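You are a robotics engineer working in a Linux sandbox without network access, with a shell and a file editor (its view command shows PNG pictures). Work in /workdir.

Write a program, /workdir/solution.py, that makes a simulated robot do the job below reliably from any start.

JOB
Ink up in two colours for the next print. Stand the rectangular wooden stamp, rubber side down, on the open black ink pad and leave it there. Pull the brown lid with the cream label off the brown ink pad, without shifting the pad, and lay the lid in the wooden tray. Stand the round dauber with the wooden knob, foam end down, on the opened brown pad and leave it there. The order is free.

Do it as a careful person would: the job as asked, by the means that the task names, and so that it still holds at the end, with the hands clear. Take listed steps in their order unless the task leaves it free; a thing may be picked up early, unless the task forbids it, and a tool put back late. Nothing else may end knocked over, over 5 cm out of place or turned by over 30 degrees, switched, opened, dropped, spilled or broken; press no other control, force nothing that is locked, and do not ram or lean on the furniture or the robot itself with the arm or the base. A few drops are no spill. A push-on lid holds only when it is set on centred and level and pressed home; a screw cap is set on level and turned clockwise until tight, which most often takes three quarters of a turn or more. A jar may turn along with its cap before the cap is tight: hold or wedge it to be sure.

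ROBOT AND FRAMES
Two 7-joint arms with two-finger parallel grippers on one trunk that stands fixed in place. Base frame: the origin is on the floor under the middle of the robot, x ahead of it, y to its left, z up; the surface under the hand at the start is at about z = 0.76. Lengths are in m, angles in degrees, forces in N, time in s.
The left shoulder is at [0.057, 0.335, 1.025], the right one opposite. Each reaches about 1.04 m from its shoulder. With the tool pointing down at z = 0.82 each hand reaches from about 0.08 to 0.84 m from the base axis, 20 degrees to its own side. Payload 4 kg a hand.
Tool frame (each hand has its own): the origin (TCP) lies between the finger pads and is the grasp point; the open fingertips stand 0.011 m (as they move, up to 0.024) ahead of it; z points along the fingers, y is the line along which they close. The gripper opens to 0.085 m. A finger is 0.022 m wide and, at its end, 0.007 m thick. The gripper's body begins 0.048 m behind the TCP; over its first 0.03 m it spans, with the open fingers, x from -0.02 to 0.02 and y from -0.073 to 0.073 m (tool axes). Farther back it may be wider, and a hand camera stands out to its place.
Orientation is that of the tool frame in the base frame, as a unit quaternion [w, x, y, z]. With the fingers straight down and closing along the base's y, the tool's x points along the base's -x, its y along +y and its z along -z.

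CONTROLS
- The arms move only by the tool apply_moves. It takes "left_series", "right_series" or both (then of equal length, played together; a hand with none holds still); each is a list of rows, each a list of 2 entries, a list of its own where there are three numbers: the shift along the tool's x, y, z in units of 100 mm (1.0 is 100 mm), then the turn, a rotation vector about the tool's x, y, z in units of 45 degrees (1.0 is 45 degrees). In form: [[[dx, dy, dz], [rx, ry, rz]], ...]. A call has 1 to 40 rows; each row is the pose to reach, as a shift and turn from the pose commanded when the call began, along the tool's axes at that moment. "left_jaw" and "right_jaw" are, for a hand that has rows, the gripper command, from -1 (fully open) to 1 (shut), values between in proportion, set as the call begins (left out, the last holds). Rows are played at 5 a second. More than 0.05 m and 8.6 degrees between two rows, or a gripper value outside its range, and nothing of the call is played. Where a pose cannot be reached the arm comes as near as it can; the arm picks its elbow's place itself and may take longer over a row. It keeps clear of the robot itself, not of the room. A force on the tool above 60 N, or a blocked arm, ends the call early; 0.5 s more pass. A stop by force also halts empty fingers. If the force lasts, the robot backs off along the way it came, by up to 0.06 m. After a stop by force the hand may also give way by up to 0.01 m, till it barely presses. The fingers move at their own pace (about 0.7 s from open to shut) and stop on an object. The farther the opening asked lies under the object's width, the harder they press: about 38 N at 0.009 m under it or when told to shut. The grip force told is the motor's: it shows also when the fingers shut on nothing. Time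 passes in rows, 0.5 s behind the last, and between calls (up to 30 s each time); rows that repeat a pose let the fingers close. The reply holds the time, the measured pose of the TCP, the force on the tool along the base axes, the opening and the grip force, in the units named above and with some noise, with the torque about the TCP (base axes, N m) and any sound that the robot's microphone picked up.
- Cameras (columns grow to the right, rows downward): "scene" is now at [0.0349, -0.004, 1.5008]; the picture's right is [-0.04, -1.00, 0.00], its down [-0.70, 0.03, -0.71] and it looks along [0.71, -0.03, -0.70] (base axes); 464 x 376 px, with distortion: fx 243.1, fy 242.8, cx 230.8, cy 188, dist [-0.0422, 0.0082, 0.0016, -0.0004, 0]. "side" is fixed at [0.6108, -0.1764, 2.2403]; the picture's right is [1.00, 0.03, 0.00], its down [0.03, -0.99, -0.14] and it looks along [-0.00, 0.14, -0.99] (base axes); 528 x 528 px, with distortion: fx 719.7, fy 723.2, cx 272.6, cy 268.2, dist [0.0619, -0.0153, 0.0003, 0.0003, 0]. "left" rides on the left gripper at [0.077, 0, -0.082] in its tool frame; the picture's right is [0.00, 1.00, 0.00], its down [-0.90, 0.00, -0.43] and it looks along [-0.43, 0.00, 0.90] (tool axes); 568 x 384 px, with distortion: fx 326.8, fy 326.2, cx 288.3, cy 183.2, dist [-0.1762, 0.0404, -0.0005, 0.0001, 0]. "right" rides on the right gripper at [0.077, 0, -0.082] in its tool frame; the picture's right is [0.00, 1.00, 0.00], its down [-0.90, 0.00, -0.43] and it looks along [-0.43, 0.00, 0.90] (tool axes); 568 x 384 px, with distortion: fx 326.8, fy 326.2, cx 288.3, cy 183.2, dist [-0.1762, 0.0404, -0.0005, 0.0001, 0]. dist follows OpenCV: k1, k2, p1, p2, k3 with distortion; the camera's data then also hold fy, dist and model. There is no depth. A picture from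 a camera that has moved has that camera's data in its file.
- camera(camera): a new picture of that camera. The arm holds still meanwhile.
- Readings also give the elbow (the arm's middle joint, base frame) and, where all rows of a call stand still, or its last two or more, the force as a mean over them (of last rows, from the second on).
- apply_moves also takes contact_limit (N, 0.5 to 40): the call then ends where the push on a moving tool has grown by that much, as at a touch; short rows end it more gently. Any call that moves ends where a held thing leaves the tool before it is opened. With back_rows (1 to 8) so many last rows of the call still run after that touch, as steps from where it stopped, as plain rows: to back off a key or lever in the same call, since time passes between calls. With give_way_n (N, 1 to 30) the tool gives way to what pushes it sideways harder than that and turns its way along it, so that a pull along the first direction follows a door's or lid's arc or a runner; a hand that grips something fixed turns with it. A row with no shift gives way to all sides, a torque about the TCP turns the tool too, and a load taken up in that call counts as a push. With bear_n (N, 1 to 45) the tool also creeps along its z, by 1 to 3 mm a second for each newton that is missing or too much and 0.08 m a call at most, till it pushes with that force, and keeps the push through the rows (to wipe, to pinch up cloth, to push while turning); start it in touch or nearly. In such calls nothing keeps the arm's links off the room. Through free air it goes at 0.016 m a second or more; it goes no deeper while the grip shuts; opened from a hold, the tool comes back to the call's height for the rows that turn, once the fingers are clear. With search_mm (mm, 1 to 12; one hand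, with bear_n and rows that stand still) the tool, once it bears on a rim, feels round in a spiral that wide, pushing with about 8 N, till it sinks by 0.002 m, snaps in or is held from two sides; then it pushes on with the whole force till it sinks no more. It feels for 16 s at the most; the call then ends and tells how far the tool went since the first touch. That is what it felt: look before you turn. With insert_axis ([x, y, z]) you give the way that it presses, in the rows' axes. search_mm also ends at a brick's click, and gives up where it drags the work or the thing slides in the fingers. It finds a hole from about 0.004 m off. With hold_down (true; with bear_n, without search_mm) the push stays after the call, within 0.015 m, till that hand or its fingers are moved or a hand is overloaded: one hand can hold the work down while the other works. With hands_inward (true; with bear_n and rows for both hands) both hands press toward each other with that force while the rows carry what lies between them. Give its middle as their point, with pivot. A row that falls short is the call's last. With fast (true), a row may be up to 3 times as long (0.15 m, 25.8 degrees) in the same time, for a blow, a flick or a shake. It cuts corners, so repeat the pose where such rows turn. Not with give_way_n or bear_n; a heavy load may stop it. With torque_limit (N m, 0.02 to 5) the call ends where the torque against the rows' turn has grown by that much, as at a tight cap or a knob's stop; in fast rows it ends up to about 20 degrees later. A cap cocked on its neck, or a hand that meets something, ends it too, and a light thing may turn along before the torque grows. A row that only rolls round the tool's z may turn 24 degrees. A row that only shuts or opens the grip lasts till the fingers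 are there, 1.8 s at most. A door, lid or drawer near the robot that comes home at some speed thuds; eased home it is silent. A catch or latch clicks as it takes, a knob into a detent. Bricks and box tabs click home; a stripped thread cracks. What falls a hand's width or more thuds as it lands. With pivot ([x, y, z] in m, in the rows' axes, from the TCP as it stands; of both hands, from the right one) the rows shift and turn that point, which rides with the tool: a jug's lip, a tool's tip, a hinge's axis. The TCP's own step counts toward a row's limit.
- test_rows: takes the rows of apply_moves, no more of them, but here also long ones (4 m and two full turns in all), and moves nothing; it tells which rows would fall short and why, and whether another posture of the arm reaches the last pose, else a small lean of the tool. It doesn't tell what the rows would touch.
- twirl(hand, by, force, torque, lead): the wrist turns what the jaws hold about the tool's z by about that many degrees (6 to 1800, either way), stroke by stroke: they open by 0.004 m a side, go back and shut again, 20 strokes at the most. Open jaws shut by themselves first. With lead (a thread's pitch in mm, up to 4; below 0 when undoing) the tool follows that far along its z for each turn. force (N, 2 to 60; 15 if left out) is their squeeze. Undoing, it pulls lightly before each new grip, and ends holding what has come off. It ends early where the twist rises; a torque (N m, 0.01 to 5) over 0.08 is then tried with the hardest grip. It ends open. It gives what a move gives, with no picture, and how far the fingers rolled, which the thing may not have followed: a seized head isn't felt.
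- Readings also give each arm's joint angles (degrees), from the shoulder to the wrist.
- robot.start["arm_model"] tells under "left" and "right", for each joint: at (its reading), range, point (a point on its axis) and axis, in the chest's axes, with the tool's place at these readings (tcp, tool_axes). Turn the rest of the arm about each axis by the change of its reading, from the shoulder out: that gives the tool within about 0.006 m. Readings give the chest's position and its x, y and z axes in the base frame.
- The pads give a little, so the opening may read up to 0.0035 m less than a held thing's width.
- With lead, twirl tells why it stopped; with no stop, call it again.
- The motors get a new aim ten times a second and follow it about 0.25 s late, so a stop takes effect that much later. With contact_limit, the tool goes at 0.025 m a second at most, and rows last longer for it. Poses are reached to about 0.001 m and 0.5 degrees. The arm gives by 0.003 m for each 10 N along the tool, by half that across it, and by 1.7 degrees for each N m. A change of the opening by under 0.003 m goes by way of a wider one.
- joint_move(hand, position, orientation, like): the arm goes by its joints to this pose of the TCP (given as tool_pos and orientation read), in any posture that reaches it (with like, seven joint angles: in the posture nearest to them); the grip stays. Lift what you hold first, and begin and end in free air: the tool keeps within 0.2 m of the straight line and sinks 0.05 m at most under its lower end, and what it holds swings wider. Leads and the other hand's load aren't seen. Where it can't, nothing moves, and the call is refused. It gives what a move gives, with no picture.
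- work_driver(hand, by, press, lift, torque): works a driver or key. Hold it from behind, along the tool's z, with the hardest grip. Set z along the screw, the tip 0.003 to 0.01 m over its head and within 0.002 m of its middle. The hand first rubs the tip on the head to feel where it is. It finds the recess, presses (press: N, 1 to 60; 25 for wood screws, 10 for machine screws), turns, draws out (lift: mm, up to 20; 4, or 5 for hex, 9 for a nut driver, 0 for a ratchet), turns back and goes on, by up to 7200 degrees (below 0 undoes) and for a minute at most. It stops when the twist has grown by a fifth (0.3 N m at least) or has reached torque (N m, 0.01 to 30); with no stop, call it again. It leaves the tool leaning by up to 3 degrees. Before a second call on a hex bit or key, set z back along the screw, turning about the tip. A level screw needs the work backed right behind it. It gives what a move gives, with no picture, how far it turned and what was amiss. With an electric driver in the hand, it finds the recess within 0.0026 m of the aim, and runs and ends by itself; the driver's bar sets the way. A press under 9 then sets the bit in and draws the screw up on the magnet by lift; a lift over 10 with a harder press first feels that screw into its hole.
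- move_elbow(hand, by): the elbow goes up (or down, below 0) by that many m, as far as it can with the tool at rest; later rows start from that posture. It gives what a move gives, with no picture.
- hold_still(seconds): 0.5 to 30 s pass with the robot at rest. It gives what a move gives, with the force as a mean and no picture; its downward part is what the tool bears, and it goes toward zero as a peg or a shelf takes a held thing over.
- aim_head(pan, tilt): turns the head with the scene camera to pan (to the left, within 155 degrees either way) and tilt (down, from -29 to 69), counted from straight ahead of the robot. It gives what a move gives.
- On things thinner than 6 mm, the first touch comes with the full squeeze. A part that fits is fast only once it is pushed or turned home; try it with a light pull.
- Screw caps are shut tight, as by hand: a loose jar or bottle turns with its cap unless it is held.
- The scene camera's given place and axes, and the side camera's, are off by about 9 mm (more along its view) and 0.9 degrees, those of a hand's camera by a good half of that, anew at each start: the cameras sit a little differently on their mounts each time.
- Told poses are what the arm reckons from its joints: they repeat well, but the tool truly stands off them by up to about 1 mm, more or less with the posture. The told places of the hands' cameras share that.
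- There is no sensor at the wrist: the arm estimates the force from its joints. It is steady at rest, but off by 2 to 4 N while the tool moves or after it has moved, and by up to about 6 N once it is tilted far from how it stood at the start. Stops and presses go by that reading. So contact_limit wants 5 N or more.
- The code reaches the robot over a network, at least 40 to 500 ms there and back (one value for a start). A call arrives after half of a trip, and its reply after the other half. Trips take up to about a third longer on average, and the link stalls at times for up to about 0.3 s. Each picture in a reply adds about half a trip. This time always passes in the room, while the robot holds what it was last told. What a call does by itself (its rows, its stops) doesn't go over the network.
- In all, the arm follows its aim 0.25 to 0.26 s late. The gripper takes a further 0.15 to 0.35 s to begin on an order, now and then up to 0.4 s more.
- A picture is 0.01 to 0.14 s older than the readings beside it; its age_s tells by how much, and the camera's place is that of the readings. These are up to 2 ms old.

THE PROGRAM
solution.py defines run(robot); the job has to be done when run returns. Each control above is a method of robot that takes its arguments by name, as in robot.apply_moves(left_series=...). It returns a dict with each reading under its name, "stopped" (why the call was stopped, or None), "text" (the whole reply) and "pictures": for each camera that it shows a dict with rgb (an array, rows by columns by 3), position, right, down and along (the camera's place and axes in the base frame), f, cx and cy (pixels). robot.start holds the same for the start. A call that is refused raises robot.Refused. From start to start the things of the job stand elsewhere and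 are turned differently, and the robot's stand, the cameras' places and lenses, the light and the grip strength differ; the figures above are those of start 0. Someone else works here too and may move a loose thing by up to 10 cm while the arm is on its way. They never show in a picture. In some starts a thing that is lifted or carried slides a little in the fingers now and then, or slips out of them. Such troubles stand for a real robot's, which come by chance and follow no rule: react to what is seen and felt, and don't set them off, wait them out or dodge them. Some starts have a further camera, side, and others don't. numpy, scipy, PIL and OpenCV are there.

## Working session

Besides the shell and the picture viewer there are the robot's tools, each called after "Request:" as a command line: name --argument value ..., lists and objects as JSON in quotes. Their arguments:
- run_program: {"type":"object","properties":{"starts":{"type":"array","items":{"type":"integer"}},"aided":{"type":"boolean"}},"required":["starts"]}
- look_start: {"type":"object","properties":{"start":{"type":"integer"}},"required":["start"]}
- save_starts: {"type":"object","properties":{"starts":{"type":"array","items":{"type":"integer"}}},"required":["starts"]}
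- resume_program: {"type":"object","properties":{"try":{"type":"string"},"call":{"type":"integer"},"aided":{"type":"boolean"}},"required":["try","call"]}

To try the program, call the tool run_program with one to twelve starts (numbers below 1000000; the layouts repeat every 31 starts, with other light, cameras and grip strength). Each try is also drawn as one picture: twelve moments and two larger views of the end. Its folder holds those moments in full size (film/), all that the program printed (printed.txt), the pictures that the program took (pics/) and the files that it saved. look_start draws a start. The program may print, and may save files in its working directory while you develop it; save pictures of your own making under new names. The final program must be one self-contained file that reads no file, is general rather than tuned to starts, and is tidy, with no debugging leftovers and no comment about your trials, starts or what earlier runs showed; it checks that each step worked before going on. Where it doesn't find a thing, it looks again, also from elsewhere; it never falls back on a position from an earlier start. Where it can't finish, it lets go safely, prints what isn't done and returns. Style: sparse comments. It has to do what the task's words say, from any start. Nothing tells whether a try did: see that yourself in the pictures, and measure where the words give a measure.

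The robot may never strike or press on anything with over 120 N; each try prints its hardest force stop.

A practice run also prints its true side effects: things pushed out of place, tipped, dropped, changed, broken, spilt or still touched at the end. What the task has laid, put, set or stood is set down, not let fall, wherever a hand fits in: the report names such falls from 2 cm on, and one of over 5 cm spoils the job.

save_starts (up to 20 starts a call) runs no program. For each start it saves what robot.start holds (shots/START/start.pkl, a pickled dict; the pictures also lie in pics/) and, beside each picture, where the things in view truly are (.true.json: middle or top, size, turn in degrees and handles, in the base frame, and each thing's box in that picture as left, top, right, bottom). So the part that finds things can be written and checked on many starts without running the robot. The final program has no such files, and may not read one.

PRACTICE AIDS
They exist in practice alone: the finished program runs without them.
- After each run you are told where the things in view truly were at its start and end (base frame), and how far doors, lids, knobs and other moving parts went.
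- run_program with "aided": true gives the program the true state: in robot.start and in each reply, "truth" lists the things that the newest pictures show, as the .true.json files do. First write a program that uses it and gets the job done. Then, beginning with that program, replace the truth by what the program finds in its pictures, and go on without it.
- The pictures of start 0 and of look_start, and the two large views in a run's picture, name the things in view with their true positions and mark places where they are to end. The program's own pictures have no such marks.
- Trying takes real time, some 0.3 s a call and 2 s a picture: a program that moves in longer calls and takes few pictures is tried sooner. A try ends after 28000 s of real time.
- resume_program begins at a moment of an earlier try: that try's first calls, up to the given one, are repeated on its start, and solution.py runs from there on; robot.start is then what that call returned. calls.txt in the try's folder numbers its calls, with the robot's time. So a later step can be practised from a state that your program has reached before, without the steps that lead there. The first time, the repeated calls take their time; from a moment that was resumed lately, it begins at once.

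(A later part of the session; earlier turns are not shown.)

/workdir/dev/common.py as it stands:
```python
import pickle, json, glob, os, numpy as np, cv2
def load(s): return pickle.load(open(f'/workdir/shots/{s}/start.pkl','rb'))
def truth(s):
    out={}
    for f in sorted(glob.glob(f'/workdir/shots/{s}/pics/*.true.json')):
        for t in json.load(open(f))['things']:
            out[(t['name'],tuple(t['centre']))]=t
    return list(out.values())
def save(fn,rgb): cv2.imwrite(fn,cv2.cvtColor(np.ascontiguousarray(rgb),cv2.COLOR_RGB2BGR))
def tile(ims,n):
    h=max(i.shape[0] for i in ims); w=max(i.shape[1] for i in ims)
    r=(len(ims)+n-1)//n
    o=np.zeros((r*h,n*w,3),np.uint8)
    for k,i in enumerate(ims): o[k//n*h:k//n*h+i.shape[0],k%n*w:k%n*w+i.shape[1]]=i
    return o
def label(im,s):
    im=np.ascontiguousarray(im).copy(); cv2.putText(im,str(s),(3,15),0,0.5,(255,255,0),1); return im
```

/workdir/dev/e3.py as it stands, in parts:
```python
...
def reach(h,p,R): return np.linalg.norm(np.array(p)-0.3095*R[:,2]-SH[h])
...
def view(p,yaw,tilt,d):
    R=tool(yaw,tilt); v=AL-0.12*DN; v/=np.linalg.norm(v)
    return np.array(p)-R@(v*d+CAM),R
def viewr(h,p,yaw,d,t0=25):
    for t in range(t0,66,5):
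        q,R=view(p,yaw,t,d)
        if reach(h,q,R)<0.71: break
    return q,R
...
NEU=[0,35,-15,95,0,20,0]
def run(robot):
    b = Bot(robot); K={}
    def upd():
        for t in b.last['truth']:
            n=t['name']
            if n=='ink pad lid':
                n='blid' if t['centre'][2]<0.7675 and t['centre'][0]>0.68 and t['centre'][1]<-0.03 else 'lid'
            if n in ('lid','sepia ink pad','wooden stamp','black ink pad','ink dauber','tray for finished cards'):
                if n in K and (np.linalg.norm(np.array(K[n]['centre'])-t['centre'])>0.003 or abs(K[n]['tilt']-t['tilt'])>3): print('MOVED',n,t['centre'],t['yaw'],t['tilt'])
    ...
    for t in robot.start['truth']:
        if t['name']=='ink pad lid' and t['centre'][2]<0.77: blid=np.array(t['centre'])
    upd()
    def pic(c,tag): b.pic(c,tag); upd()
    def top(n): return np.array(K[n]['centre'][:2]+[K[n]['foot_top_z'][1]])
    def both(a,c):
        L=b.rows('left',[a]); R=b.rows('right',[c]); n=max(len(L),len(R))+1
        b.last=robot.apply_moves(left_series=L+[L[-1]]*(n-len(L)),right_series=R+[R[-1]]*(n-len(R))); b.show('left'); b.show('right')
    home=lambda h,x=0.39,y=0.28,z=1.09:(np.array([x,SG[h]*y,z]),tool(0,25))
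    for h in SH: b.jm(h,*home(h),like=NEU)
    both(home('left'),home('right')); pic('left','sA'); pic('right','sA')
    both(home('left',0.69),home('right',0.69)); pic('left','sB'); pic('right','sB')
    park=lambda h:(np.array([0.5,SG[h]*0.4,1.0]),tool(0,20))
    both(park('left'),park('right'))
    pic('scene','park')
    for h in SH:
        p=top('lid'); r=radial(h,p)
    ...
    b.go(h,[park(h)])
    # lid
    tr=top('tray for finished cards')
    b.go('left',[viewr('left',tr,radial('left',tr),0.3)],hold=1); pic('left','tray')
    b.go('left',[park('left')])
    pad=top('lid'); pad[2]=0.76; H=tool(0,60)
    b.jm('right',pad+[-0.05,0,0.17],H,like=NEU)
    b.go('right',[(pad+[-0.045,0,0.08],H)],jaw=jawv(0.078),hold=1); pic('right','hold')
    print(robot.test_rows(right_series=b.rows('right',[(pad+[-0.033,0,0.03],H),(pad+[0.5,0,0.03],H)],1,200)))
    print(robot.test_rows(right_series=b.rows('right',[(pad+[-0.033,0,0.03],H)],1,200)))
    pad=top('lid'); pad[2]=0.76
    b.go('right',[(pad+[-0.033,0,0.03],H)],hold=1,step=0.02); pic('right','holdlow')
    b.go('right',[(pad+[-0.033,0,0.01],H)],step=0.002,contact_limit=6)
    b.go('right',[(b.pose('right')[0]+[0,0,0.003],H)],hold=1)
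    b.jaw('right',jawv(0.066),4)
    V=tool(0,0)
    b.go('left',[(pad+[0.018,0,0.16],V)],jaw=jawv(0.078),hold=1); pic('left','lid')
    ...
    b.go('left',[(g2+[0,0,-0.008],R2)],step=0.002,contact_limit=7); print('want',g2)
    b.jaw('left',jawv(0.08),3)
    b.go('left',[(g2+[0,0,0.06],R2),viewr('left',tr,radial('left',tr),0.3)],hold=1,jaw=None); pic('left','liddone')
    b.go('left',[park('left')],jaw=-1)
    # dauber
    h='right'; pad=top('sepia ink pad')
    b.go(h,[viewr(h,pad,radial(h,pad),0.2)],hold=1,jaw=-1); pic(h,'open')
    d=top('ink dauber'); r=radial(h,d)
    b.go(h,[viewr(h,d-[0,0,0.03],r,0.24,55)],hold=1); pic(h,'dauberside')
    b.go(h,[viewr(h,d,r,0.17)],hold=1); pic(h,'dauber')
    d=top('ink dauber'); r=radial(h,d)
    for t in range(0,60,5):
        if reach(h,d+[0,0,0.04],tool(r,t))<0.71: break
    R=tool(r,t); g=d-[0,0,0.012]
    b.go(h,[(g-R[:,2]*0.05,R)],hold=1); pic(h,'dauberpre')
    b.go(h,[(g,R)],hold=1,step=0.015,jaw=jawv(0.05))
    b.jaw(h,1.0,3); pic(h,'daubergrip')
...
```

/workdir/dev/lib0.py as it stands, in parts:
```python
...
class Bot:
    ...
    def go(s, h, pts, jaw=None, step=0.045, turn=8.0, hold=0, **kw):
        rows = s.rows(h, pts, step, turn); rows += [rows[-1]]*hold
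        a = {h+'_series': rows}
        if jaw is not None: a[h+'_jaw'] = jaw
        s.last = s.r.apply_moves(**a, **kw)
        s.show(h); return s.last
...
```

Request:
run_program --starts '[2,3,7,9]' --aided true

```text
start 2: the program ran to its end; ended at 160 s after 102 calls; force stops 0; side effects: none; picture: runs/007_start2/film.png
truly, at the start (base frame, m): wooden stamp middle [0.816, 0.133, 0.776], turned -90.0 degrees; black ink pad middle [0.872, -0.062, 0.771], turned -97.0 degrees; sepia ink pad middle [0.59, -0.05, 0.768], turned 0.0 degrees; tray for finished cards middle [0.517, 0.241, 0.772], turned -128.0 degrees; ink dauber middle [0.715, -0.396, 0.795], turned 92.0 degrees; ink pad lid middle [0.59, -0.05, 0.775], turned 0.0 degrees; pink ledger card middle [0.816, 0.133, 0.763], turned -82.0 degrees; square acrylic block middle [0.752, -0.072, 0.77], turned -77.0 degrees; long lettering stamp middle [0.752, -0.072, 0.764], turned 103.0 degrees; scrap paper sheet middle [0.856, 0.172, 0.763], its own corners [[0.722, 0.319, 0.763], [0.765, -0.004, 0.763], [0.989, 0.026, 0.763], [0.946, 0.349, 0.763]], 100% lying open; ink pad lid middle [0.814, -0.178, 0.766], turned -4.0 degrees
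truly, at the end (base frame, m): wooden stamp middle [0.873, -0.063, 0.792], turned -97.0 degrees; black ink pad middle [0.872, -0.062, 0.771], turned -97.0 degrees; sepia ink pad middle [0.589, -0.05, 0.768], turned -1.0 degrees; tray for finished cards middle [0.517, 0.241, 0.772], turned -128.0 degrees; ink dauber middle [0.589, -0.05, 0.812], turned 126.0 degrees; ink pad lid middle [0.517, 0.24, 0.771], turned -38.0 degrees; white tag middle [0.74, -0.51, 0.76], turned -96.0 degrees; heat tool cord middle [0.662, -0.696, 0.765]; kraft backing card middle [0.735, -0.65, 0.76], turned -86.0 degrees; heat tool switch middle [0.86, -0.521, 0.82], slid to 0.0 (shut 0.0, open 0.012); heat tool middle [0.86, -0.508, 0.788], turned -90.0 degrees; ink pad lid middle [0.814, -0.178, 0.766], turned -4.0 degrees
truly, parts that move: heat tool switch slides from 0 (shut) to 12 (open) mm: 0 at the start, 0 to 0 on the way, 0 at the end
ch as was asked; the commanded pose now lies on the row's line, as far along as the tool got 
want [0.53118419 0.22991809 0.786     ]
l 127.3 [0.5309, 0.2297, 0.7852] F [2.1, 0.7, 0.6] w 0.0804 0.0 q [4, 43, -12, 98, 13, 40, 16]  
l 129.5 [0.4502, 0.256, 0.9766] F [0.3, -0.3, -1.1] w 0.0804 0.1 q [-2, 2, -13, 124, -1, 28, 2]  
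   pic 30 liddone
MOVED lid [0.517, 0.24, 0.771] -38.0 0
l 131.7 [0.5015, 0.3988, 1.001] F [1.4, -0.8, -0.6] w 0.0852 0.1 q [-14, 9, -3, 109, -5, 42, 15]  
r 134.3 [0.5384, -0.0764, 0.8693] F [-0.1, -1.4, 1.2] w 0.0852 0.1 q [23, 30, -6, 110, 12, 15, -10]  
   pic 31 open
r 136.7 [0.596, -0.3862, 0.8819] F [1.6, 1.2, 3.6] w 0.0852 0.1 q [7, 36, 18, 137, 11, -48, -15]  
   pic 32 dauberside
r 139.0 [0.6618, -0.3901, 0.8921] F [0.9, -1.2, 0.9] w 0.0852 0.1 q [-18, 35, -18, 96, 24, 27, -19]  
   pic 33 dauber
r 140.8 [0.7147, -0.3962, 0.8677] F [0.6, 1.7, 0.9] w 0.0852 0.1 q [-9, 58, -10, 47, 9, 76, -3]  
   pic 34 dauberpre
r 142.6 [0.7148, -0.3964, 0.8185] F [0.0, -3.1, 1.6] w 0.0504 0.1 q [-9, 60, -10, 51, 9, 70, -4]  
r 144.3 [0.7148, -0.3963, 0.8185] F [-0.1, 0.6, 0.1] w 0.0252 20.0 q [-9, 60, -9, 50, 9, 70, -4]  
   pic 35 daubergrip
r 145.7 [0.7152, -0.3953, 0.8574] F [0.3, -0.3, -0.6] w 0.0252 19.7 q [-9, 58, -10, 47, 8, 75, -3]  
   pic 36 dauberlift
MOVED ink dauber [0.715, -0.395, 0.834] 92.0 0
r 149.6 [0.5872, -0.0512, 0.8548] F [0.4, -1.1, 0.7] w 0.0252 20.0 q [20, 50, -17, 68, 15, 64, -9]  
   pic 37 dauberover
MOVED ink dauber [0.588, -0.05, 0.832] 126.0 1
r 152.9 [0.5891, -0.0503, 0.835] F [-1.4, -1.1, 2.8] w 0.0252 19.8 q [19, 52, -17, 68, 15, 62, -9] stopped in row 13 (right hand): the force on the tool changed by as much as was asked; the commanded pose now lies on the row's line, as far along as the tool got 
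want [ 0.589 -0.05   0.835]
r 154.5 [0.5891, -0.0502, 0.835] F [0.3, -0.4, 2.2] w 0.0596 0.2 q [19, 52, -17, 68, 15, 62, -9]  
r 156.5 [0.5377, -0.0767, 0.9088] F [1.6, 0.6, 1.6] w 0.0596 0.1 q [16, 27, -17, 107, 21, 23, -19]  
   pic 38 dauberdone
MOVED ink dauber [0.589, -0.05, 0.812] 126.0 0
r 159.6 [0.5015, -0.3998, 1.0001] F [0.2, 0.6, 1.9] w 0.0596 0.1 q [-26, 10, -17, 109, -1, 42, 12]  
   pic 39 end
{'wooden stamp': ([0.873, -0.063, 0.792], -97.0, 0), 'black ink pad': ([0.872, -0.062, 0.771], -97.0, 0), 'sepia ink pad': ([0.589, -0.05, 0.768], -1.0, 0), 'tray for finished cards': ([0.517, 0.241, 0.772], -128.0, 0), 'ink dauber': ([0.589, -0.05, 0.812], 126.0, 0), 'lid': ([0.517, 0.24, 0.771], -38.0, 0)}

start 3: the program ran to its end; ended at 158 s after 102 calls; force stops 0; side effects: none; picture: runs/007_start3/film.png
truly, at the start (base frame, m): wooden stamp middle [0.815, 0.133, 0.776], turned -90.0 degrees; black ink pad middle [0.859, -0.059, 0.771], turned -74.0 degrees; sepia ink pad middle [0.59, -0.05, 0.768], turned 0.0 degrees; tray for finished cards middle [0.593, 0.308, 0.772], turned -70.0 degrees; ink dauber middle [0.536, -0.424, 0.795], turned 151.0 degrees; white tag middle [0.74, -0.51, 0.76], turned -96.0 degrees; ink pad lid middle [0.59, -0.05, 0.775], turned 0.0 degrees; ink pad lid middle [0.814, -0.178, 0.766], turned -4.0 degrees; heat tool switch middle [0.86, -0.521, 0.82], slid to 0.0 (shut 0.0, open 0.012); square acrylic block middle [0.752, -0.072, 0.77], turned -77.0 degrees; long lettering stamp middle [0.752, -0.072, 0.764], turned 103.0 degrees; heat tool middle [0.86, -0.508, 0.788], turned -90.0 degrees; kraft backing card middle [0.735, -0.65, 0.76], turned -86.0 degrees; heat tool cord middle [0.662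, -0.696, 0.765]
truly, at the end (base frame, m): wooden stamp middle [0.86, -0.058, 0.792], turned -74.0 degrees; black ink pad middle [0.86, -0.059, 0.771], turned -74.0 degrees; sepia ink pad middle [0.592, -0.05, 0.768], turned 1.0 degrees; tray for finished cards middle [0.593, 0.308, 0.772], turned -70.0 degrees; ink dauber middle [0.591, -0.05, 0.812], turned -169.0 degrees; ink pad lid middle [0.594, 0.308, 0.771], turned 20.0 degrees; white tag middle [0.74, -0.51, 0.76], turned -96.0 degrees; heat tool cord middle [0.662, -0.696, 0.765]; kraft backing card middle [0.735, -0.65, 0.76], turned -86.0 degrees; heat tool switch middle [0.86, -0.521, 0.82], slid to 0.0 (shut 0.0, open 0.012); heat tool middle [0.86, -0.508, 0.788], turned -90.0 degrees; ink pad lid middle [0.814, -0.178, 0.766], turned -4.0 degrees
truly, parts that move: heat tool switch slides from 0 (shut) to 12 (open) mm: 0 at the start, 0 to 0 on the way, 0 at the end
0.7, 0.8, 0.1] w 0.0804 0.1 q [1, 48, -1, 83, 2, 48, -23]  
l 129.6 [0.5247, 0.3113, 0.9763] F [-1.1, 0.6, -0.1] w 0.0804 0.2 q [-6, 11, -9, 114, 3, 30, -2]  
   pic 30 liddone
MOVED lid [0.594, 0.308, 0.771] 20.0 0
l 130.9 [0.5002, 0.4002, 1.0003] F [-1.5, -0.6, 0.0] w 0.0852 0.1 q [-18, 9, -7, 110, -4, 42, 14]  
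r 133.4 [0.5412, -0.0766, 0.8684] F [-0.4, -0.9, -2.4] w 0.0852 0.0 q [24, 30, -5, 110, 9, 16, -8]  
   pic 31 open
r 135.5 [0.4787, -0.2424, 0.8756] F [-0.6, 0.0, -1.3] w 0.0852 0.0 q [28, 22, 15, 145, -4, -26, -3]  ['right hand out of reach, approached as far as the arm can: row 5 (row 5: joint 4 at its end (1 is at the shoulder); short by 0.041 m and 6.0 degrees)']
   pic 32 dauberside
r 137.3 [0.4829, -0.4145, 0.8926] F [-0.1, 0.6, -1.3] w 0.0852 0.0 q [-18, 17, -8, 128, 9, 11, -7]  
   pic 33 dauber
r 139.0 [0.5359, -0.4238, 0.8679] F [-0.3, -0.9, -0.8] w 0.0852 0.0 q [-15, 35, -6, 94, 5, 52, -4]  
   pic 34 dauberpre
r 140.7 [0.5364, -0.4239, 0.8181] F [0.2, -0.8, -0.3] w 0.0499 0.2 q [-15, 40, -6, 96, 5, 45, -4]  
r 142.4 [0.5364, -0.4238, 0.8184] F [-0.3, -0.7, 0.1] w 0.0252 24.9 q [-16, 40, -6, 96, 5, 45, -4]  
   pic 35 daubergrip
r 143.7 [0.5359, -0.4245, 0.8576] F [0.5, -0.5, -1.6] w 0.0252 24.4 q [-15, 36, -6, 94, 5, 50, -4]  
   pic 36 dauberlift
MOVED ink dauber [0.535, -0.425, 0.835] 152.0 1
r 147.8 [0.5908, -0.0499, 0.8546] F [-0.5, -1.6, -0.6] w 0.0252 24.4 q [21, 50, -14, 67, 12, 64, -8]  
   pic 37 dauberover
MOVED ink dauber [0.591, -0.051, 0.832] -170.0 1
r 151.4 [0.5928, -0.0489, 0.8356] F [1.4, -0.2, -1.9] w 0.0252 24.8 q [21, 52, -14, 67, 12, 62, -7] stopped in row 13 (right hand): the force on the tool changed by as much as was asked; the commanded pose now lies on the row's line, as far along as the tool got 
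want [ 0.592 -0.05   0.835]
r 153.2 [0.5918, -0.0493, 0.8355] F [1.1, -0.2, -2.3] w 0.0607 0.1 q [21, 52, -14, 67, 12, 63, -7]  
r 155.2 [0.5415, -0.0769, 0.9085] F [0.4, -1.6, -2.4] w 0.0607 0.0 q [17, 27, -14, 107, 17, 23, -15]  
   pic 38 dauberdone
MOVED ink dauber [0.591, -0.05, 0.812] -169.0 0
r 157.7 [0.5008, -0.4005, 0.9999] F [0.3, 0.8, -1.5] w 0.0607 0.1 q [-23, 10, -13, 109, -3, 42, 14]  
   pic 39 end
{'wooden stamp': ([0.86, -0.058, 0.792], -74.0, 0), 'black ink pad': ([0.86, -0.059, 0.771], -74.0, 0), 'sepia ink pad': ([0.592, -0.05, 0.768], 1.0, 0), 'tray for finished cards': ([0.593, 0.308, 0.772], -70.0, 0), 'ink dauber': ([0.591, -0.05, 0.812], -169.0, 0), 'lid': ([0.594, 0.308, 0.771], 20.0, 0)}

start 7: the program ran to its end; ended at 155 s after 102 calls; force stops 0; side effects: none; picture: runs/007_start7/film.png
truly, at the start (base frame, m): wooden stamp middle [0.715, 0.183, 0.776], turned -90.0 degrees; black ink pad middle [0.759, -0.009, 0.771], turned -74.0 degrees; sepia ink pad middle [0.49, 0.0, 0.768], turned 0.0 degrees; tray for finished cards middle [0.504, 0.386, 0.772], turned 61.0 degrees; ink dauber middle [0.493, -0.399, 0.795], turned 27.0 degrees; ink pad lid middle [0.49, 0.0, 0.775], turned 0.0 degrees; ink pad lid middle [0.714, -0.128, 0.766], turned -4.0 degrees; square acrylic block middle [0.652, -0.022, 0.77], turned -77.0 degrees; long lettering stamp middle [0.652, -0.022, 0.764], turned 103.0 degrees; white tag middle [0.64, -0.46, 0.76], turned -96.0 degrees; heat tool switch middle [0.76, -0.471, 0.82], slid to 0.0 (shut 0.0, open 0.012); long acrylic block middle [0.82, -0.25, 0.765], turned -6.0 degrees; heat tool middle [0.76, -0.458, 0.788], turned -90.0 degrees; grey pear stamp middle [0.84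, -0.095, 0.765], turned -90.0 degrees
truly, at the end (base frame, m): wooden stamp middle [0.76, -0.009, 0.792], turned -74.0 degrees; black ink pad middle [0.759, -0.009, 0.771], turned -74.0 degrees; sepia ink pad middle [0.489, 0.0, 0.768], turned 0.0 degrees; tray for finished cards middle [0.504, 0.386, 0.772], turned 61.0 degrees; ink dauber middle [0.492, -0.005, 0.812], turned 66.0 degrees; ink pad lid middle [0.503, 0.387, 0.771], turned -29.0 degrees; white tag middle [0.64, -0.46, 0.76], turned -96.0 degrees; heat tool switch middle [0.76, -0.471, 0.82], slid to 0.0 (shut 0.0, open 0.012); kraft backing card middle [0.635, -0.6, 0.76], turned -86.0 degrees; heat tool middle [0.76, -0.458, 0.788], turned -90.0 degrees; heat tool cord middle [0.562, -0.646, 0.765]; pink ledger card middle [0.715, 0.183, 0.763], turned -82.0 degrees; scrap paper sheet middle [0.756, 0.222, 0.763], its own corners [[0.622, 0.369, 0.763], [0.665, 0.046, 0.763], [0.889, 0.076, 0.763], [0.846, 0.399, 0.763]], 100% lying open; 11 Janvier 1896 date stamp middle [0.844, 0.434, 0.769], turned -80.0 degrees; ink pad lid middle [0.714, -0.128, 0.766], turned -4.0 degrees; No 7 number stamp middle [0.841, 0.478, 0.769], turned -80.0 degrees
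truly, parts that move: heat tool switch slides from 0 (shut) to 12 (open) mm: 0 at the start, 0 to 0 on the way, 0 at the end
6 [0.5194, 0.3777, 0.7857] F [-1.0, 1.7, -3.6] w 0.08 0.2 q [-17, 42, -16, 102, 17, 38, 20]  
l 126.9 [0.4368, 0.3782, 0.9764] F [-2.2, -0.2, -3.8] w 0.08 0.0 q [-25, 0, -17, 127, -1, 28, 2]  
   pic 30 liddone
MOVED lid [0.503, 0.387, 0.771] -29.0 0
l 128.0 [0.5008, 0.3995, 1.0] F [-0.7, -0.5, -2.1] w 0.0852 0.0 q [-26, 10, -16, 109, -2, 42, 12]  
r 130.5 [0.445, -0.0346, 0.8678] F [-1.0, 0.4, 1.9] w 0.0852 0.1 q [32, 25, -7, 120, 15, 10, -14]  
   pic 31 open
r 132.7 [0.4206, -0.1569, 0.8739] F [-0.6, -0.1, 1.6] w 0.0852 0.0 q [44, 18, 15, 145, -10, -17, 3]  ['right hand out of reach, approached as far as the arm can: row 3 (row 3: joint 4 at its end (1 is at the shoulder); short by 0.008 m and 1.0 degrees)']
   pic 32 dauberside
r 135.0 [0.4384, -0.3917, 0.8931] F [-0.5, -0.7, 0.8] w 0.0852 0.1 q [-4, 11, 6, 136, -17, 8, 18]  
   pic 33 dauber
r 136.7 [0.4935, -0.399, 0.8674] F [-2.7, -0.2, 2.3] w 0.0852 0.1 q [1, 30, 15, 103, -10, 48, 11]  
   pic 34 dauberpre
r 138.3 [0.4933, -0.3987, 0.818] F [-1.9, 1.0, 3.7] w 0.0504 0.0 q [1, 35, 14, 107, -12, 40, 12]  
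r 139.9 [0.4933, -0.3987, 0.8182] F [-1.7, 0.3, 3.7] w 0.0252 32.8 q [1, 35, 14, 107, -12, 40, 12]  
   pic 35 daubergrip
r 141.1 [0.4925, -0.3992, 0.8582] F [-1.7, -0.5, 0.8] w 0.0252 0.4 q [1, 31, 15, 104, -11, 46, 11]  
   pic 36 dauberlift
MOVED ink dauber [0.492, -0.399, 0.836] 19.0 0
r 145.2 [0.4883, 0.0007, 0.8543] F [1.2, 1.0, 2.7] w 0.0248 32.8 q [39, 42, 2, 82, -2, 57, 2]  
   pic 37 dauberover
MOVED ink dauber [0.489, -0.001, 0.832] 66.0 5
r 148.4 [0.4906, 0.0001, 0.835] F [-1.6, -1.1, 1.8] w 0.0248 32.9 q [39, 43, 2, 83, -2, 54, 2] stopped in row 13 (right hand): the force on the tool changed by as much as was asked; the commanded pose now lies on the row's line, as far along as the tool got 
want [0.49  0.    0.835]
r 150.1 [0.4901, -0.0001, 0.8349] F [-1.0, -0.7, 2.1] w 0.0604 0.1 q [39, 43, 2, 83, -2, 54, 2]  
r 152.1 [0.4447, -0.035, 0.9089] F [-0.4, -0.5, -0.4] w 0.0604 0.1 q [38, 20, 1, 118, -2, 18, 2]  
   pic 38 dauberdone
MOVED ink dauber [0.492, -0.005, 0.812] 66.0 0
r 154.5 [0.4996, -0.4015, 0.9991] F [-0.7, 0.0, 0.5] w 0.0604 0.0 q [0, 9, 15, 110, -10, 43, 21]  
   pic 39 end
{'wooden stamp': ([0.76, -0.009, 0.792], -74.0, 0), 'black ink pad': ([0.759, -0.009, 0.771], -74.0, 0), 'sepia ink pad': ([0.489, 0.0, 0.768], 0.0, 0), 'tray for finished cards': ([0.504, 0.386, 0.772], 61.0, 0), 'ink dauber': ([0.492, -0.005, 0.812], 66.0, 0), 'lid': ([0.503, 0.387, 0.771], -29.0, 0)}

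start 9: the program ran to its end; ended at 156 s after 102 calls; force stops 0; side effects: none; picture: runs/007_start9/film.png
truly, at the start (base frame, m): wooden stamp middle [0.765, 0.183, 0.776], turned -90.0 degrees; black ink pad middle [0.809, -0.009, 0.771], turned -74.0 degrees; sepia ink pad middle [0.54, 0.0, 0.768], turned 0.0 degrees; tray for finished cards middle [0.491, 0.328, 0.772], turned -12.0 degrees; ink dauber middle [0.65, -0.172, 0.795], turned 64.0 degrees; ink pad lid middle [0.54, 0.0, 0.775], turned 0.0 degrees; square acrylic block middle [0.702, -0.021, 0.77], turned -77.0 degrees; ink pad lid middle [0.764, -0.128, 0.766], turned -4.0 degrees; long lettering stamp middle [0.702, -0.021, 0.764], turned 103.0 degrees; white tag middle [0.69, -0.46, 0.76], turned -96.0 degrees; long acrylic block middle [0.87, -0.25, 0.765], turned -6.0 degrees
truly, at the end (base frame, m): wooden stamp middle [0.809, -0.01, 0.792], turned -74.0 degrees; black ink pad middle [0.81, -0.009, 0.771], turned -74.0 degrees; sepia ink pad middle [0.538, 0.0, 0.768], turned 0.0 degrees; tray for finished cards middle [0.491, 0.328, 0.772], turned -12.0 degrees; ink dauber middle [0.538, 0.0, 0.812], turned 84.0 degrees; ink pad lid middle [0.49, 0.327, 0.771], turned 78.0 degrees; white tag middle [0.69, -0.46, 0.76], turned -96.0 degrees; heat tool cord middle [0.612, -0.646, 0.765]; kraft backing card middle [0.685, -0.6, 0.76], turned -86.0 degrees; heat tool middle [0.81, -0.458, 0.788], turned -90.0 degrees; pink ledger card middle [0.765, 0.183, 0.763], turned -82.0 degrees; scrap paper sheet middle [0.805, 0.222, 0.763], its own corners [[0.672, 0.369, 0.763], [0.715, 0.046, 0.763], [0.939, 0.076, 0.763], [0.896, 0.399, 0.763]], 100% lying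 open; ink pad lid middle [0.764, -0.128, 0.766], turned -4.0 degrees
truly, parts that move: heat tool switch slides from 0 (shut) to 12 (open) mm: 0 at the start, 0 to 0 on the way, 0 at the end
 force on the tool changed by as much as was asked; the commanded pose now lies on the row's line, as far along as the tool got 
want [0.49474241 0.34560666 0.786     ]
l 122.5 [0.4949, 0.3453, 0.788] F [-3.0, 0.5, 0.8] w 0.0804 0.0 q [10, 39, 18, 108, -19, 36, -58]  
l 125.8 [0.4219, 0.3296, 0.976] F [0.1, 0.8, -1.6] w 0.0804 0.0 q [13, -3, 13, 130, 0, 28, 1]  
   pic 30 liddone
MOVED lid [0.49, 0.327, 0.771] 78.0 0
l 127.6 [0.5001, 0.4001, 1.0003] F [-1.0, 1.2, -1.5] w 0.0851 0.1 q [5, 9, 20, 110, -12, 43, 21]  
r 130.3 [0.4911, -0.0326, 0.8686] F [-1.4, 2.1, -1.4] w 0.0851 0.1 q [30, 28, -6, 113, 12, 14, -12]  
   pic 31 open
r 133.2 [0.5366, -0.2042, 0.8828] F [0.5, 3.2, -3.4] w 0.0851 0.0 q [4, 35, -13, 145, -4, -54, 9]  
   pic 32 dauberside
r 135.6 [0.5971, -0.1856, 0.892] F [-1.7, 2.3, -1.4] w 0.0851 0.0 q [22, 29, 10, 106, -15, 21, 14]  
   pic 33 dauber
r 137.4 [0.6498, -0.1722, 0.8682] F [0.0, -0.6, 1.9] w 0.0851 0.1 q [20, 50, 10, 63, -8, 68, 6]  
   pic 34 dauberpre
r 139.1 [0.6498, -0.1721, 0.8178] F [-2.5, -0.3, 0.1] w 0.0503 0.0 q [19, 53, 10, 66, -9, 62, 6]  
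r 140.8 [0.6499, -0.172, 0.8181] F [-1.9, 0.0, -0.8] w 0.0253 25.0 q [19, 53, 10, 66, -9, 62, 6]  
   pic 35 daubergrip
r 142.1 [0.6505, -0.1725, 0.8583] F [-1.3, 0.5, -2.4] w 0.0249 24.7 q [20, 50, 10, 64, -8, 66, 5]  
   pic 36 dauberlift
MOVED ink dauber [0.65, -0.172, 0.835] 63.0 0
r 144.8 [0.5369, 0.0002, 0.8546] F [-1.3, 1.4, 0.3] w 0.0249 25.0 q [37, 46, 5, 72, -4, 62, 3]  
   pic 37 dauberover
MOVED ink dauber [0.537, 0.0, 0.832] 83.0 1
r 148.4 [0.5385, 0.0009, 0.8352] F [-1.3, 0.9, -0.2] w 0.0253 24.6 q [37, 48, 4, 73, -4, 59, 3] stopped in row 13 (right hand): the force on the tool changed by as much as was asked; the commanded pose now lies on the row's line, as far along as the tool got 
want [0.538 0.    0.835]
r 150.3 [0.5385, 0.0009, 0.8352] F [-1.7, 1.2, -0.8] w 0.0608 0.0 q [37, 48, 4, 73, -4, 59, 3]  
r 152.3 [0.4898, -0.0334, 0.9085] F [0.4, 3.4, -0.7] w 0.0604 0.1 q [36, 24, 3, 111, -4, 20, 4]  
   pic 38 dauberdone
MOVED ink dauber [0.538, 0.0, 0.812] 84.0 0
r 155.6 [0.5015, -0.3982, 1.0003] F [-1.5, 1.4, 0.2] w 0.0604 0.1 q [2, 9, 16, 110, -10, 42, 20]  
   pic 39 end
{'wooden stamp': ([0.809, -0.01, 0.792], -74.0, 0), 'black ink pad': ([0.81, -0.009, 0.771], -74.0, 0), 'sepia ink pad': ([0.538, 0.0, 0.768], 0.0, 0), 'tray for finished cards': ([0.491, 0.328, 0.772], -12.0, 0), 'ink dauber': ([0.538, 0.0, 0.812], 84.0, 0), 'lid': ([0.49, 0.327, 0.771], 78.0, 0)}
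```

```bash
cd /workdir; grep -v -E 'pic |^\{' runs/007_start7/printed.txt | cut -c1-150 | sed -n '19,62p'; grep -h -A0 "'rows'\|'text'" runs/007_start7/printed.txt | cut -c1-700 | head -3; cat > dev/sheet.py <<'E'
import sys; sys.path.insert(0,'/workdir/dev')
from common import *
# usage: sheet.py cols scale run:idx,idx ...
n=int(sys.argv[1]); k=float(sys.argv[2]); ims=[]
for a in sys.argv[3:]:
    d,ix=a.split(':')
    d=sorted(glob.glob('/workdir/runs/'+d))[-1]
    for i in ix.split(','):
        f=glob.glob(f'{d}/p{int(i):02d}_*.pkl')[0]
        r=pickle.load(open(f,'rb')); c=os.path.basename(f).split('_')[1]
        ims.append(label(cv2.resize(r['pictures'][c]['rgb'],None,fx=k,fy=k,interpolation=cv2.INTER_AREA),os.path.basename(d)[4:]+' '+os.path.basename(f)[:-4]))
save('/workdir/dev/sheet.png',tile(ims,n))
E
python3 dev/sheet.py 4 0.8 007_start2:0,1,2,3 007_start3:0,1,2,3 007_start7:0,1,2,3 007_start9:0,1,2,3
```

```text
stamp plan (20, np.float64(0.7107435420052344), 'left')
l 54.6 [0.7016, 0.0033, 0.8693] F [-0.4, 0.3, -1.4] w 0.0852 0.1 q [29, 49, -2, 69, 13, 39, -25]  
l 56.4 [0.6576, 0.1902, 0.8805] F [-1.3, 0.9, -3.2] w 0.0852 0.1 q [12, 36, -4, 95, 14, 25, -20]  
l 57.6 [0.704, 0.1826, 0.8413] F [-0.8, -0.3, -2.7] w 0.0852 0.0 q [14, 46, -2, 80, 11, 35, -24]  
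l 59.3 [0.7147, 0.1831, 0.788] F [-1.8, -1.6, -2.0] w 0.0852 0.0 q [14, 52, -1, 79, 12, 30, -24]  
l 61.6 [0.7147, 0.1832, 0.7883] F [-0.1, -0.2, 0.6] w 0.066 32.0 q [14, 52, -1, 79, 12, 30, -24]  
l 62.9 [0.7147, 0.183, 0.8233] F [-1.1, 0.6, -2.8] w 0.066 32.1 q [14, 49, -2, 78, 11, 34, -23]  
MOVED wooden stamp [0.716, 0.183, 0.81] -90.0 0
l 65.5 [0.7594, -0.0092, 0.8235] F [-1.5, 0.9, -2.9] w 0.066 32.3 q [34, 69, 8, 32, 7, 66, -50]  
MOVED wooden stamp [0.76, -0.009, 0.809] -74.0 2
l 68.9 [0.7582, -0.009, 0.8067] F [-2.5, 0.5, -1.4] w 0.066 31.6 q [34, 70, 9, 33, 7, 64, -50] stopped in row 13 (left hand): the force on the tool ch
want [ 0.75834246 -0.00918855  0.80407134]
l 70.5 [0.7582, -0.0091, 0.8068] F [-2.2, 1.0, -2.7] w 0.0848 0.1 q [34, 70, 9, 33, 7, 64, -50]  
MOVED wooden stamp [0.76, -0.009, 0.792] -74.0 0
l 72.1 [0.7475, -0.0124, 0.8716] F [-1.1, -0.6, -1.8] w 0.0848 0.0 q [34, 65, 9, 33, 8, 69, -49]  
l 73.7 [0.7036, 0.0044, 0.8714] F [-2.1, 0.6, -2.7] w 0.0848 0.1 q [29, 49, -1, 69, 12, 39, -24]  
l 76.7 [0.5001, 0.4009, 0.9988] F [-1.5, -1.0, -1.7] w 0.0848 0.0 q [-16, 9, -4, 110, -6, 42, 16]  
l 77.8 [0.4359, 0.3774, 0.9773] F [0.1, 0.8, -2.3] w 0.0848 0.0 q [-12, 0, -5, 127, 0, 28, 0]  
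l 79.0 [0.5009, 0.4004, 0.9989] F [-0.9, 0.9, -3.0] w 0.0848 0.2 q [-15, 9, -3, 109, -5, 42, 15]  
r 84.8 [0.4405, 0.0005, 0.9303] F [-0.3, -0.3, 1.2] w 0.0852 0.1 q [66, 34, -7, 125, -84, -59, 26]  
r 86.3 [0.4441, -0.0004, 0.8395] F [-2.0, -0.3, 1.6] w 0.0784 0.0 q [66, 48, -7, 125, -74, -63, 9]  
r 88.0 [0.4577, 0.0002, 0.7902] F [-1.4, 1.3, 0.3] w 0.0784 0.1 q [64, 56, -5, 123, -69, -63, 3]  
r 90.9 [0.4569, 0.0006, 0.7757] F [-3.1, 1.0, 1.6] w 0.0784 0.3 q [65, 59, -5, 122, -68, -64, 1] stopped in row 11 (right hand): the force on the tool
r 92.6 [0.4573, -0.0007, 0.7783] F [-0.9, 0.8, 1.3] w 0.0784 0.0 q [65, 58, -5, 122, -68, -64, 1]  
r 94.4 [0.4572, -0.0007, 0.7788] F [-1.4, 1.8, 0.1] w 0.0688 10.4 q [65, 58, -5, 122, -68, -64, 1]  
l 97.3 [0.5078, -0.0004, 0.9207] F [-0.7, 0.1, -2.3] w 0.078 0.0 q [32, 40, -9, 73, 6, 68, -41]  
l 99.5 [0.5084, 0.0001, 0.7881] F [-2.4, -0.2, -0.5] w 0.078 0.0 q [32, 49, -7, 81, 7, 50, -41]  
l 101.3 [0.5084, -0.0002, 0.7888] F [-2.0, -1.2, -0.5] w 0.0692 32.8 q [32, 49, -8, 81, 7, 50, -41]  
l 104.1 [0.5077, -0.0002, 0.8174] F [-0.7, -1.6, -0.8] w 0.0692 32.2 q [32, 47, -7, 80, 7, 54, -42]  ['heard: pop']
True
MOVED lid [0.489, 0.0, 0.803] 1.0 1
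r 105.9 [0.4568, -0.0007, 0.7789] F [-0.7, 0.0, 1.0] w 0.0784 0.1 q [65, 58, -5, 122, -68, -64, 1]  
r 107.8 [0.4152, 0.0007, 0.9305] F [-1.8, 1.2, 0.6] w 0.0784 0.0 q [69, 33, -8, 126, -87, -61, 25]  
r 115.1 [0.5003, -0.4001, 1.0002] F [-1.3, 0.6, 1.8] w 0.0784 0.0 q [-17, 9, -6, 109, -4, 42, 14]  
l 119.2 [0.5205, 0.3782, 0.8239] F [0.3, -1.2, -1.4] w 0.0688 32.8 q [-18, 38, -18, 100, 16, 44, 21]  
MOVED lid [0.505, 0.387, 0.808] -29.0 6
l 120.3 [0.5199, 0.3762, 0.7988] F [1.3, -1.2, -1.4] w 0.0688 32.6 q [-17, 40, -17, 102, 17, 41, 20]  
l 123.0 [0.5207, 0.3772, 0.7856] F [0.3, -1.1, -0.9] w 0.0688 32.6 q [-16, 42, -16, 102, 17, 39, 19] stopped in row 11 (left hand): the force on the t
want [0.51974315 0.37727343 0.786     ]
l 124.6 [0.5194, 0.3777, 0.7857] F [-1.0, 1.7, -3.6] w 0.08 0.2 q [-17, 42, -16, 102, 17, 38, 20]  
l 126.9 [0.4368, 0.3782, 0.9764] F [-2.2, -0.2, -3.8] w 0.08 0.0 q [-25, 0, -17, 127, -1, 28, 2]  
MOVED lid [0.503, 0.387, 0.771] -29.0 0
l 128.0 [0.5008, 0.3995, 1.0] F [-0.7, -0.5, -2.1] w 0.0852 0.0 q [-26, 10, -16, 109, -2, 42, 12]  
r 130.5 [0.445, -0.0346, 0.8678] F [-1.0, 0.4, 1.9] w 0.0852 0.1 q [32, 25, -7, 120, 15, 10, -14]  
{'stopped': None, 'text': 'right hand would fall short: row 2 (row 2: joint 4 at its end (1 is at the shoulder); short by 0.011 m and 0.0 degrees; no clear posture reaches the last pose from here)', 'right hand would fall short': 'row 2 (row 2: joint 4 at its end (1 is at the shoulder); short by 0.011 m and 0.0 degrees; no clear posture reaches the last pose from here)', 'truth': [{'name': 'wooden stamp', 'centre': [0.76, -0.009, 0.792], 'size': [0.066, 0.034, 0.025], 'yaw': -74.0, 'tilt': 0, 'foot_top_z': [0.779, 0.804]}, {'name': 'black ink pad', 'centre': [0.759, -0.009, 0.771], 'size': [0.092, 0.069, 0.017], 'yaw':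 -74.0, 'tilt': 0, 'foot_top_z': [0.762, 0.779]}, {'name': 'sepia ink pad'
{'stopped': None, 'text': 'every row is in reach', 'every row is in reach': '', 'truth': [{'name': 'wooden stamp', 'centre': [0.76, -0.009, 0.792], 'size': [0.066, 0.034, 0.025], 'yaw': -74.0, 'tilt': 0, 'foot_top_z': [0.779, 0.804]}, {'name': 'black ink pad', 'centre': [0.759, -0.009, 0.771], 'size': [0.092, 0.069, 0.017], 'yaw': -74.0, 'tilt': 0, 'foot_top_z': [0.762, 0.779]}, {'name': 'sepia ink pad', 'centre': [0.49, 0.0, 0.768], 'size': [0.092, 0.069, 0.017], 'yaw': 0.0, 'tilt': 0, 'foot_top_z': [0.76, 0.777]}, {'name': 'tray for finished cards', 'centre': [0.504, 0.386, 0.772], 'size': [0.2, 0.14, 0.025], 'yaw': 61.0, 'tilt': 0, 'foot_top_z': [0.76, 0.785]}, {'name': 'ink dauber', 'cen
```

View /workdir/dev/sheet.png

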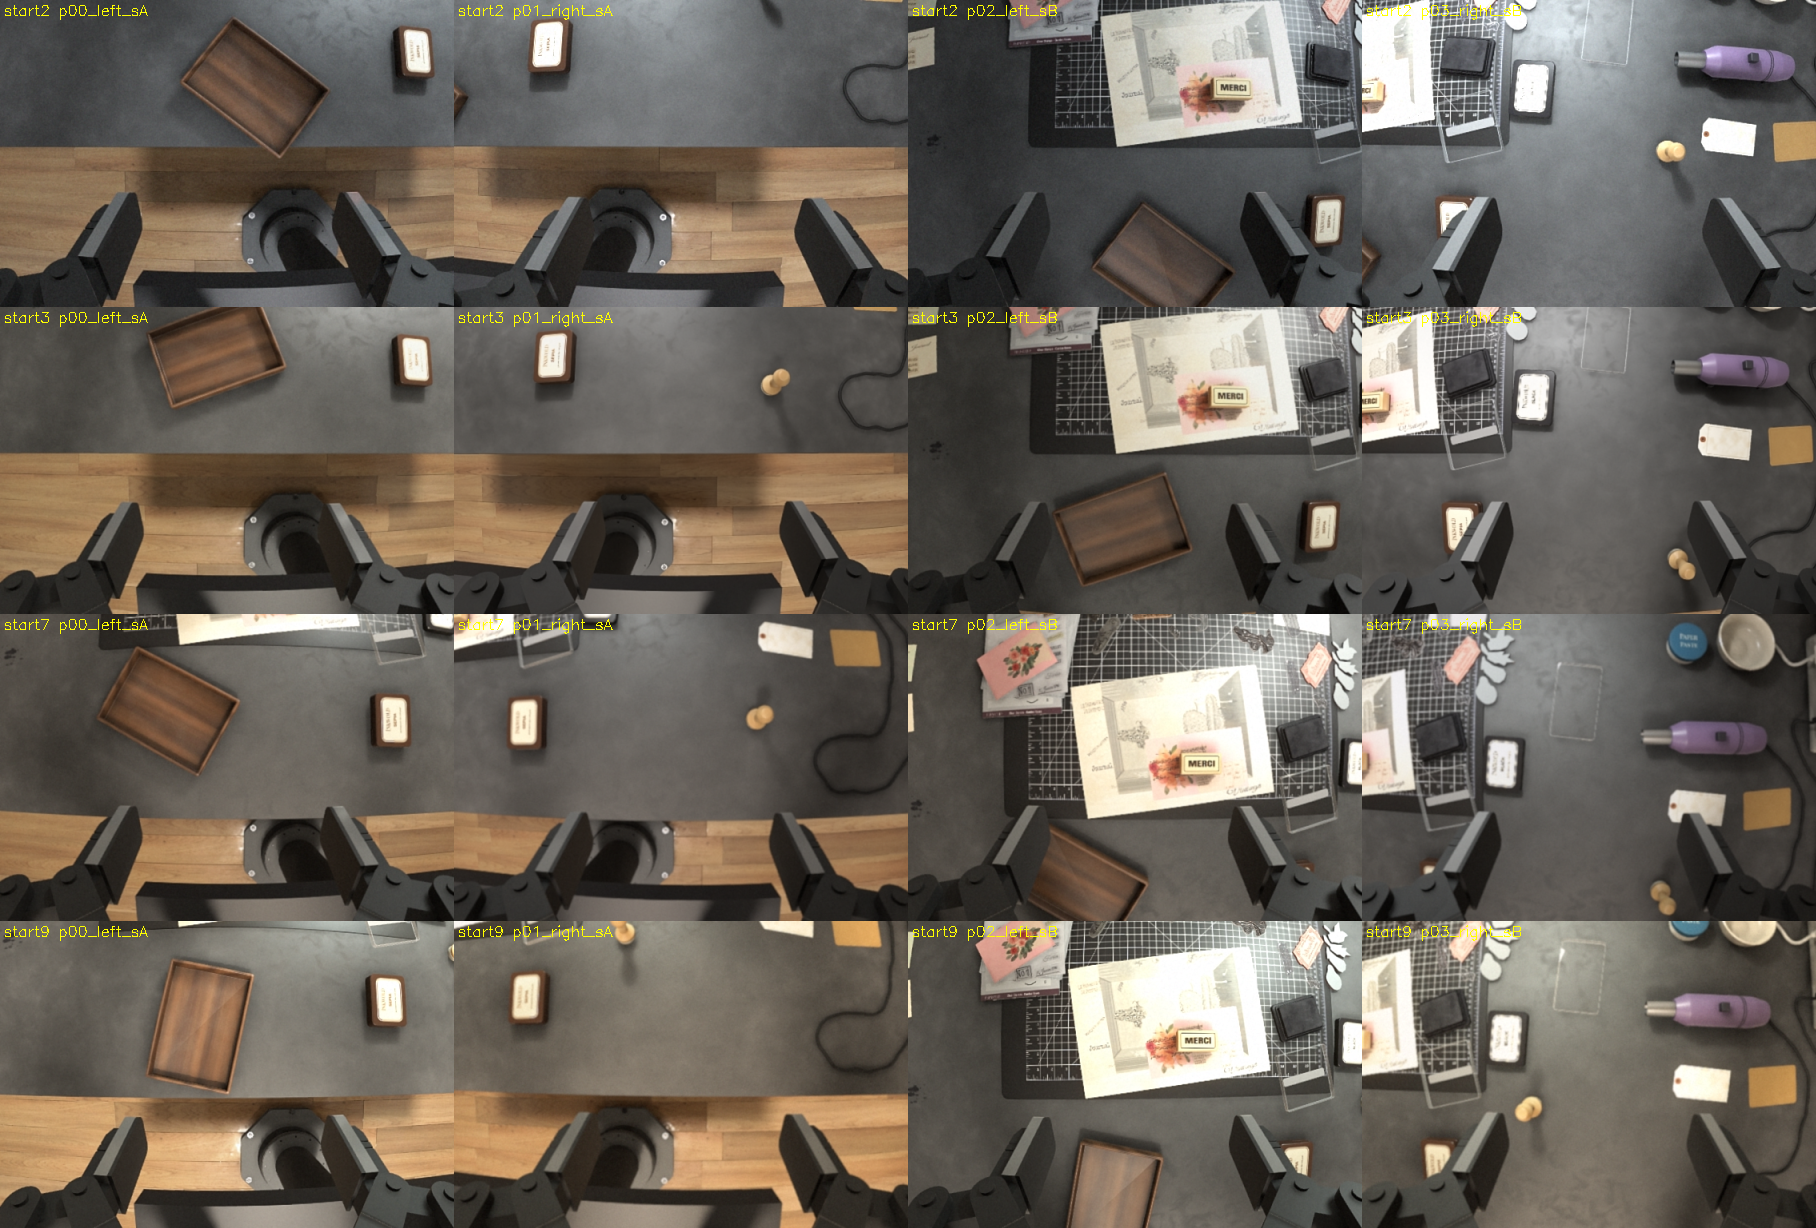

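```bash
cd /workdir; python3 - <<'E'
s=open('dev/e3.py').read()
s=s.replace("def run(robot):","import builtins\ndef print(*a):\n    with open('log.txt','a') as f: builtins.print(*a,file=f)\ndef run(robot):")
s='\n'.join(l for l in s.split('\n') if 'test_rows' not in l)
s=s.replace("x=0.39,y=0.28,z=1.09","x=0.50,y=0.27,z=1.09").replace("0.69","0.72")
s=s.replace("0.018","0.005").replace("[-0.033,","[-0.037,")
s=s.replace("b.go(h,[viewr(h,d-[0,0,0.03],r,0.24,55)],hold=1); pic(h,'dauberside')","b.go(h,[view(d-[0,0,0.03],r,5,0.2) if reach(h,*view(d-[0,0,0.03],r,5,0.2))<0.72 else view(d-[0,0,0.03],r,50,0.2)],hold=1); pic(h,'dauberside')")
open('dev/e3.py','w').write(s)
E
cat dev/lib0.py dev/e3.py > solution.py; python3 dev/sheet.py 4 0.8 007_start2:13,14,15,17,19,21,23,24,26,27,29,31,32,33,35,38
```

```text
(no output)
```

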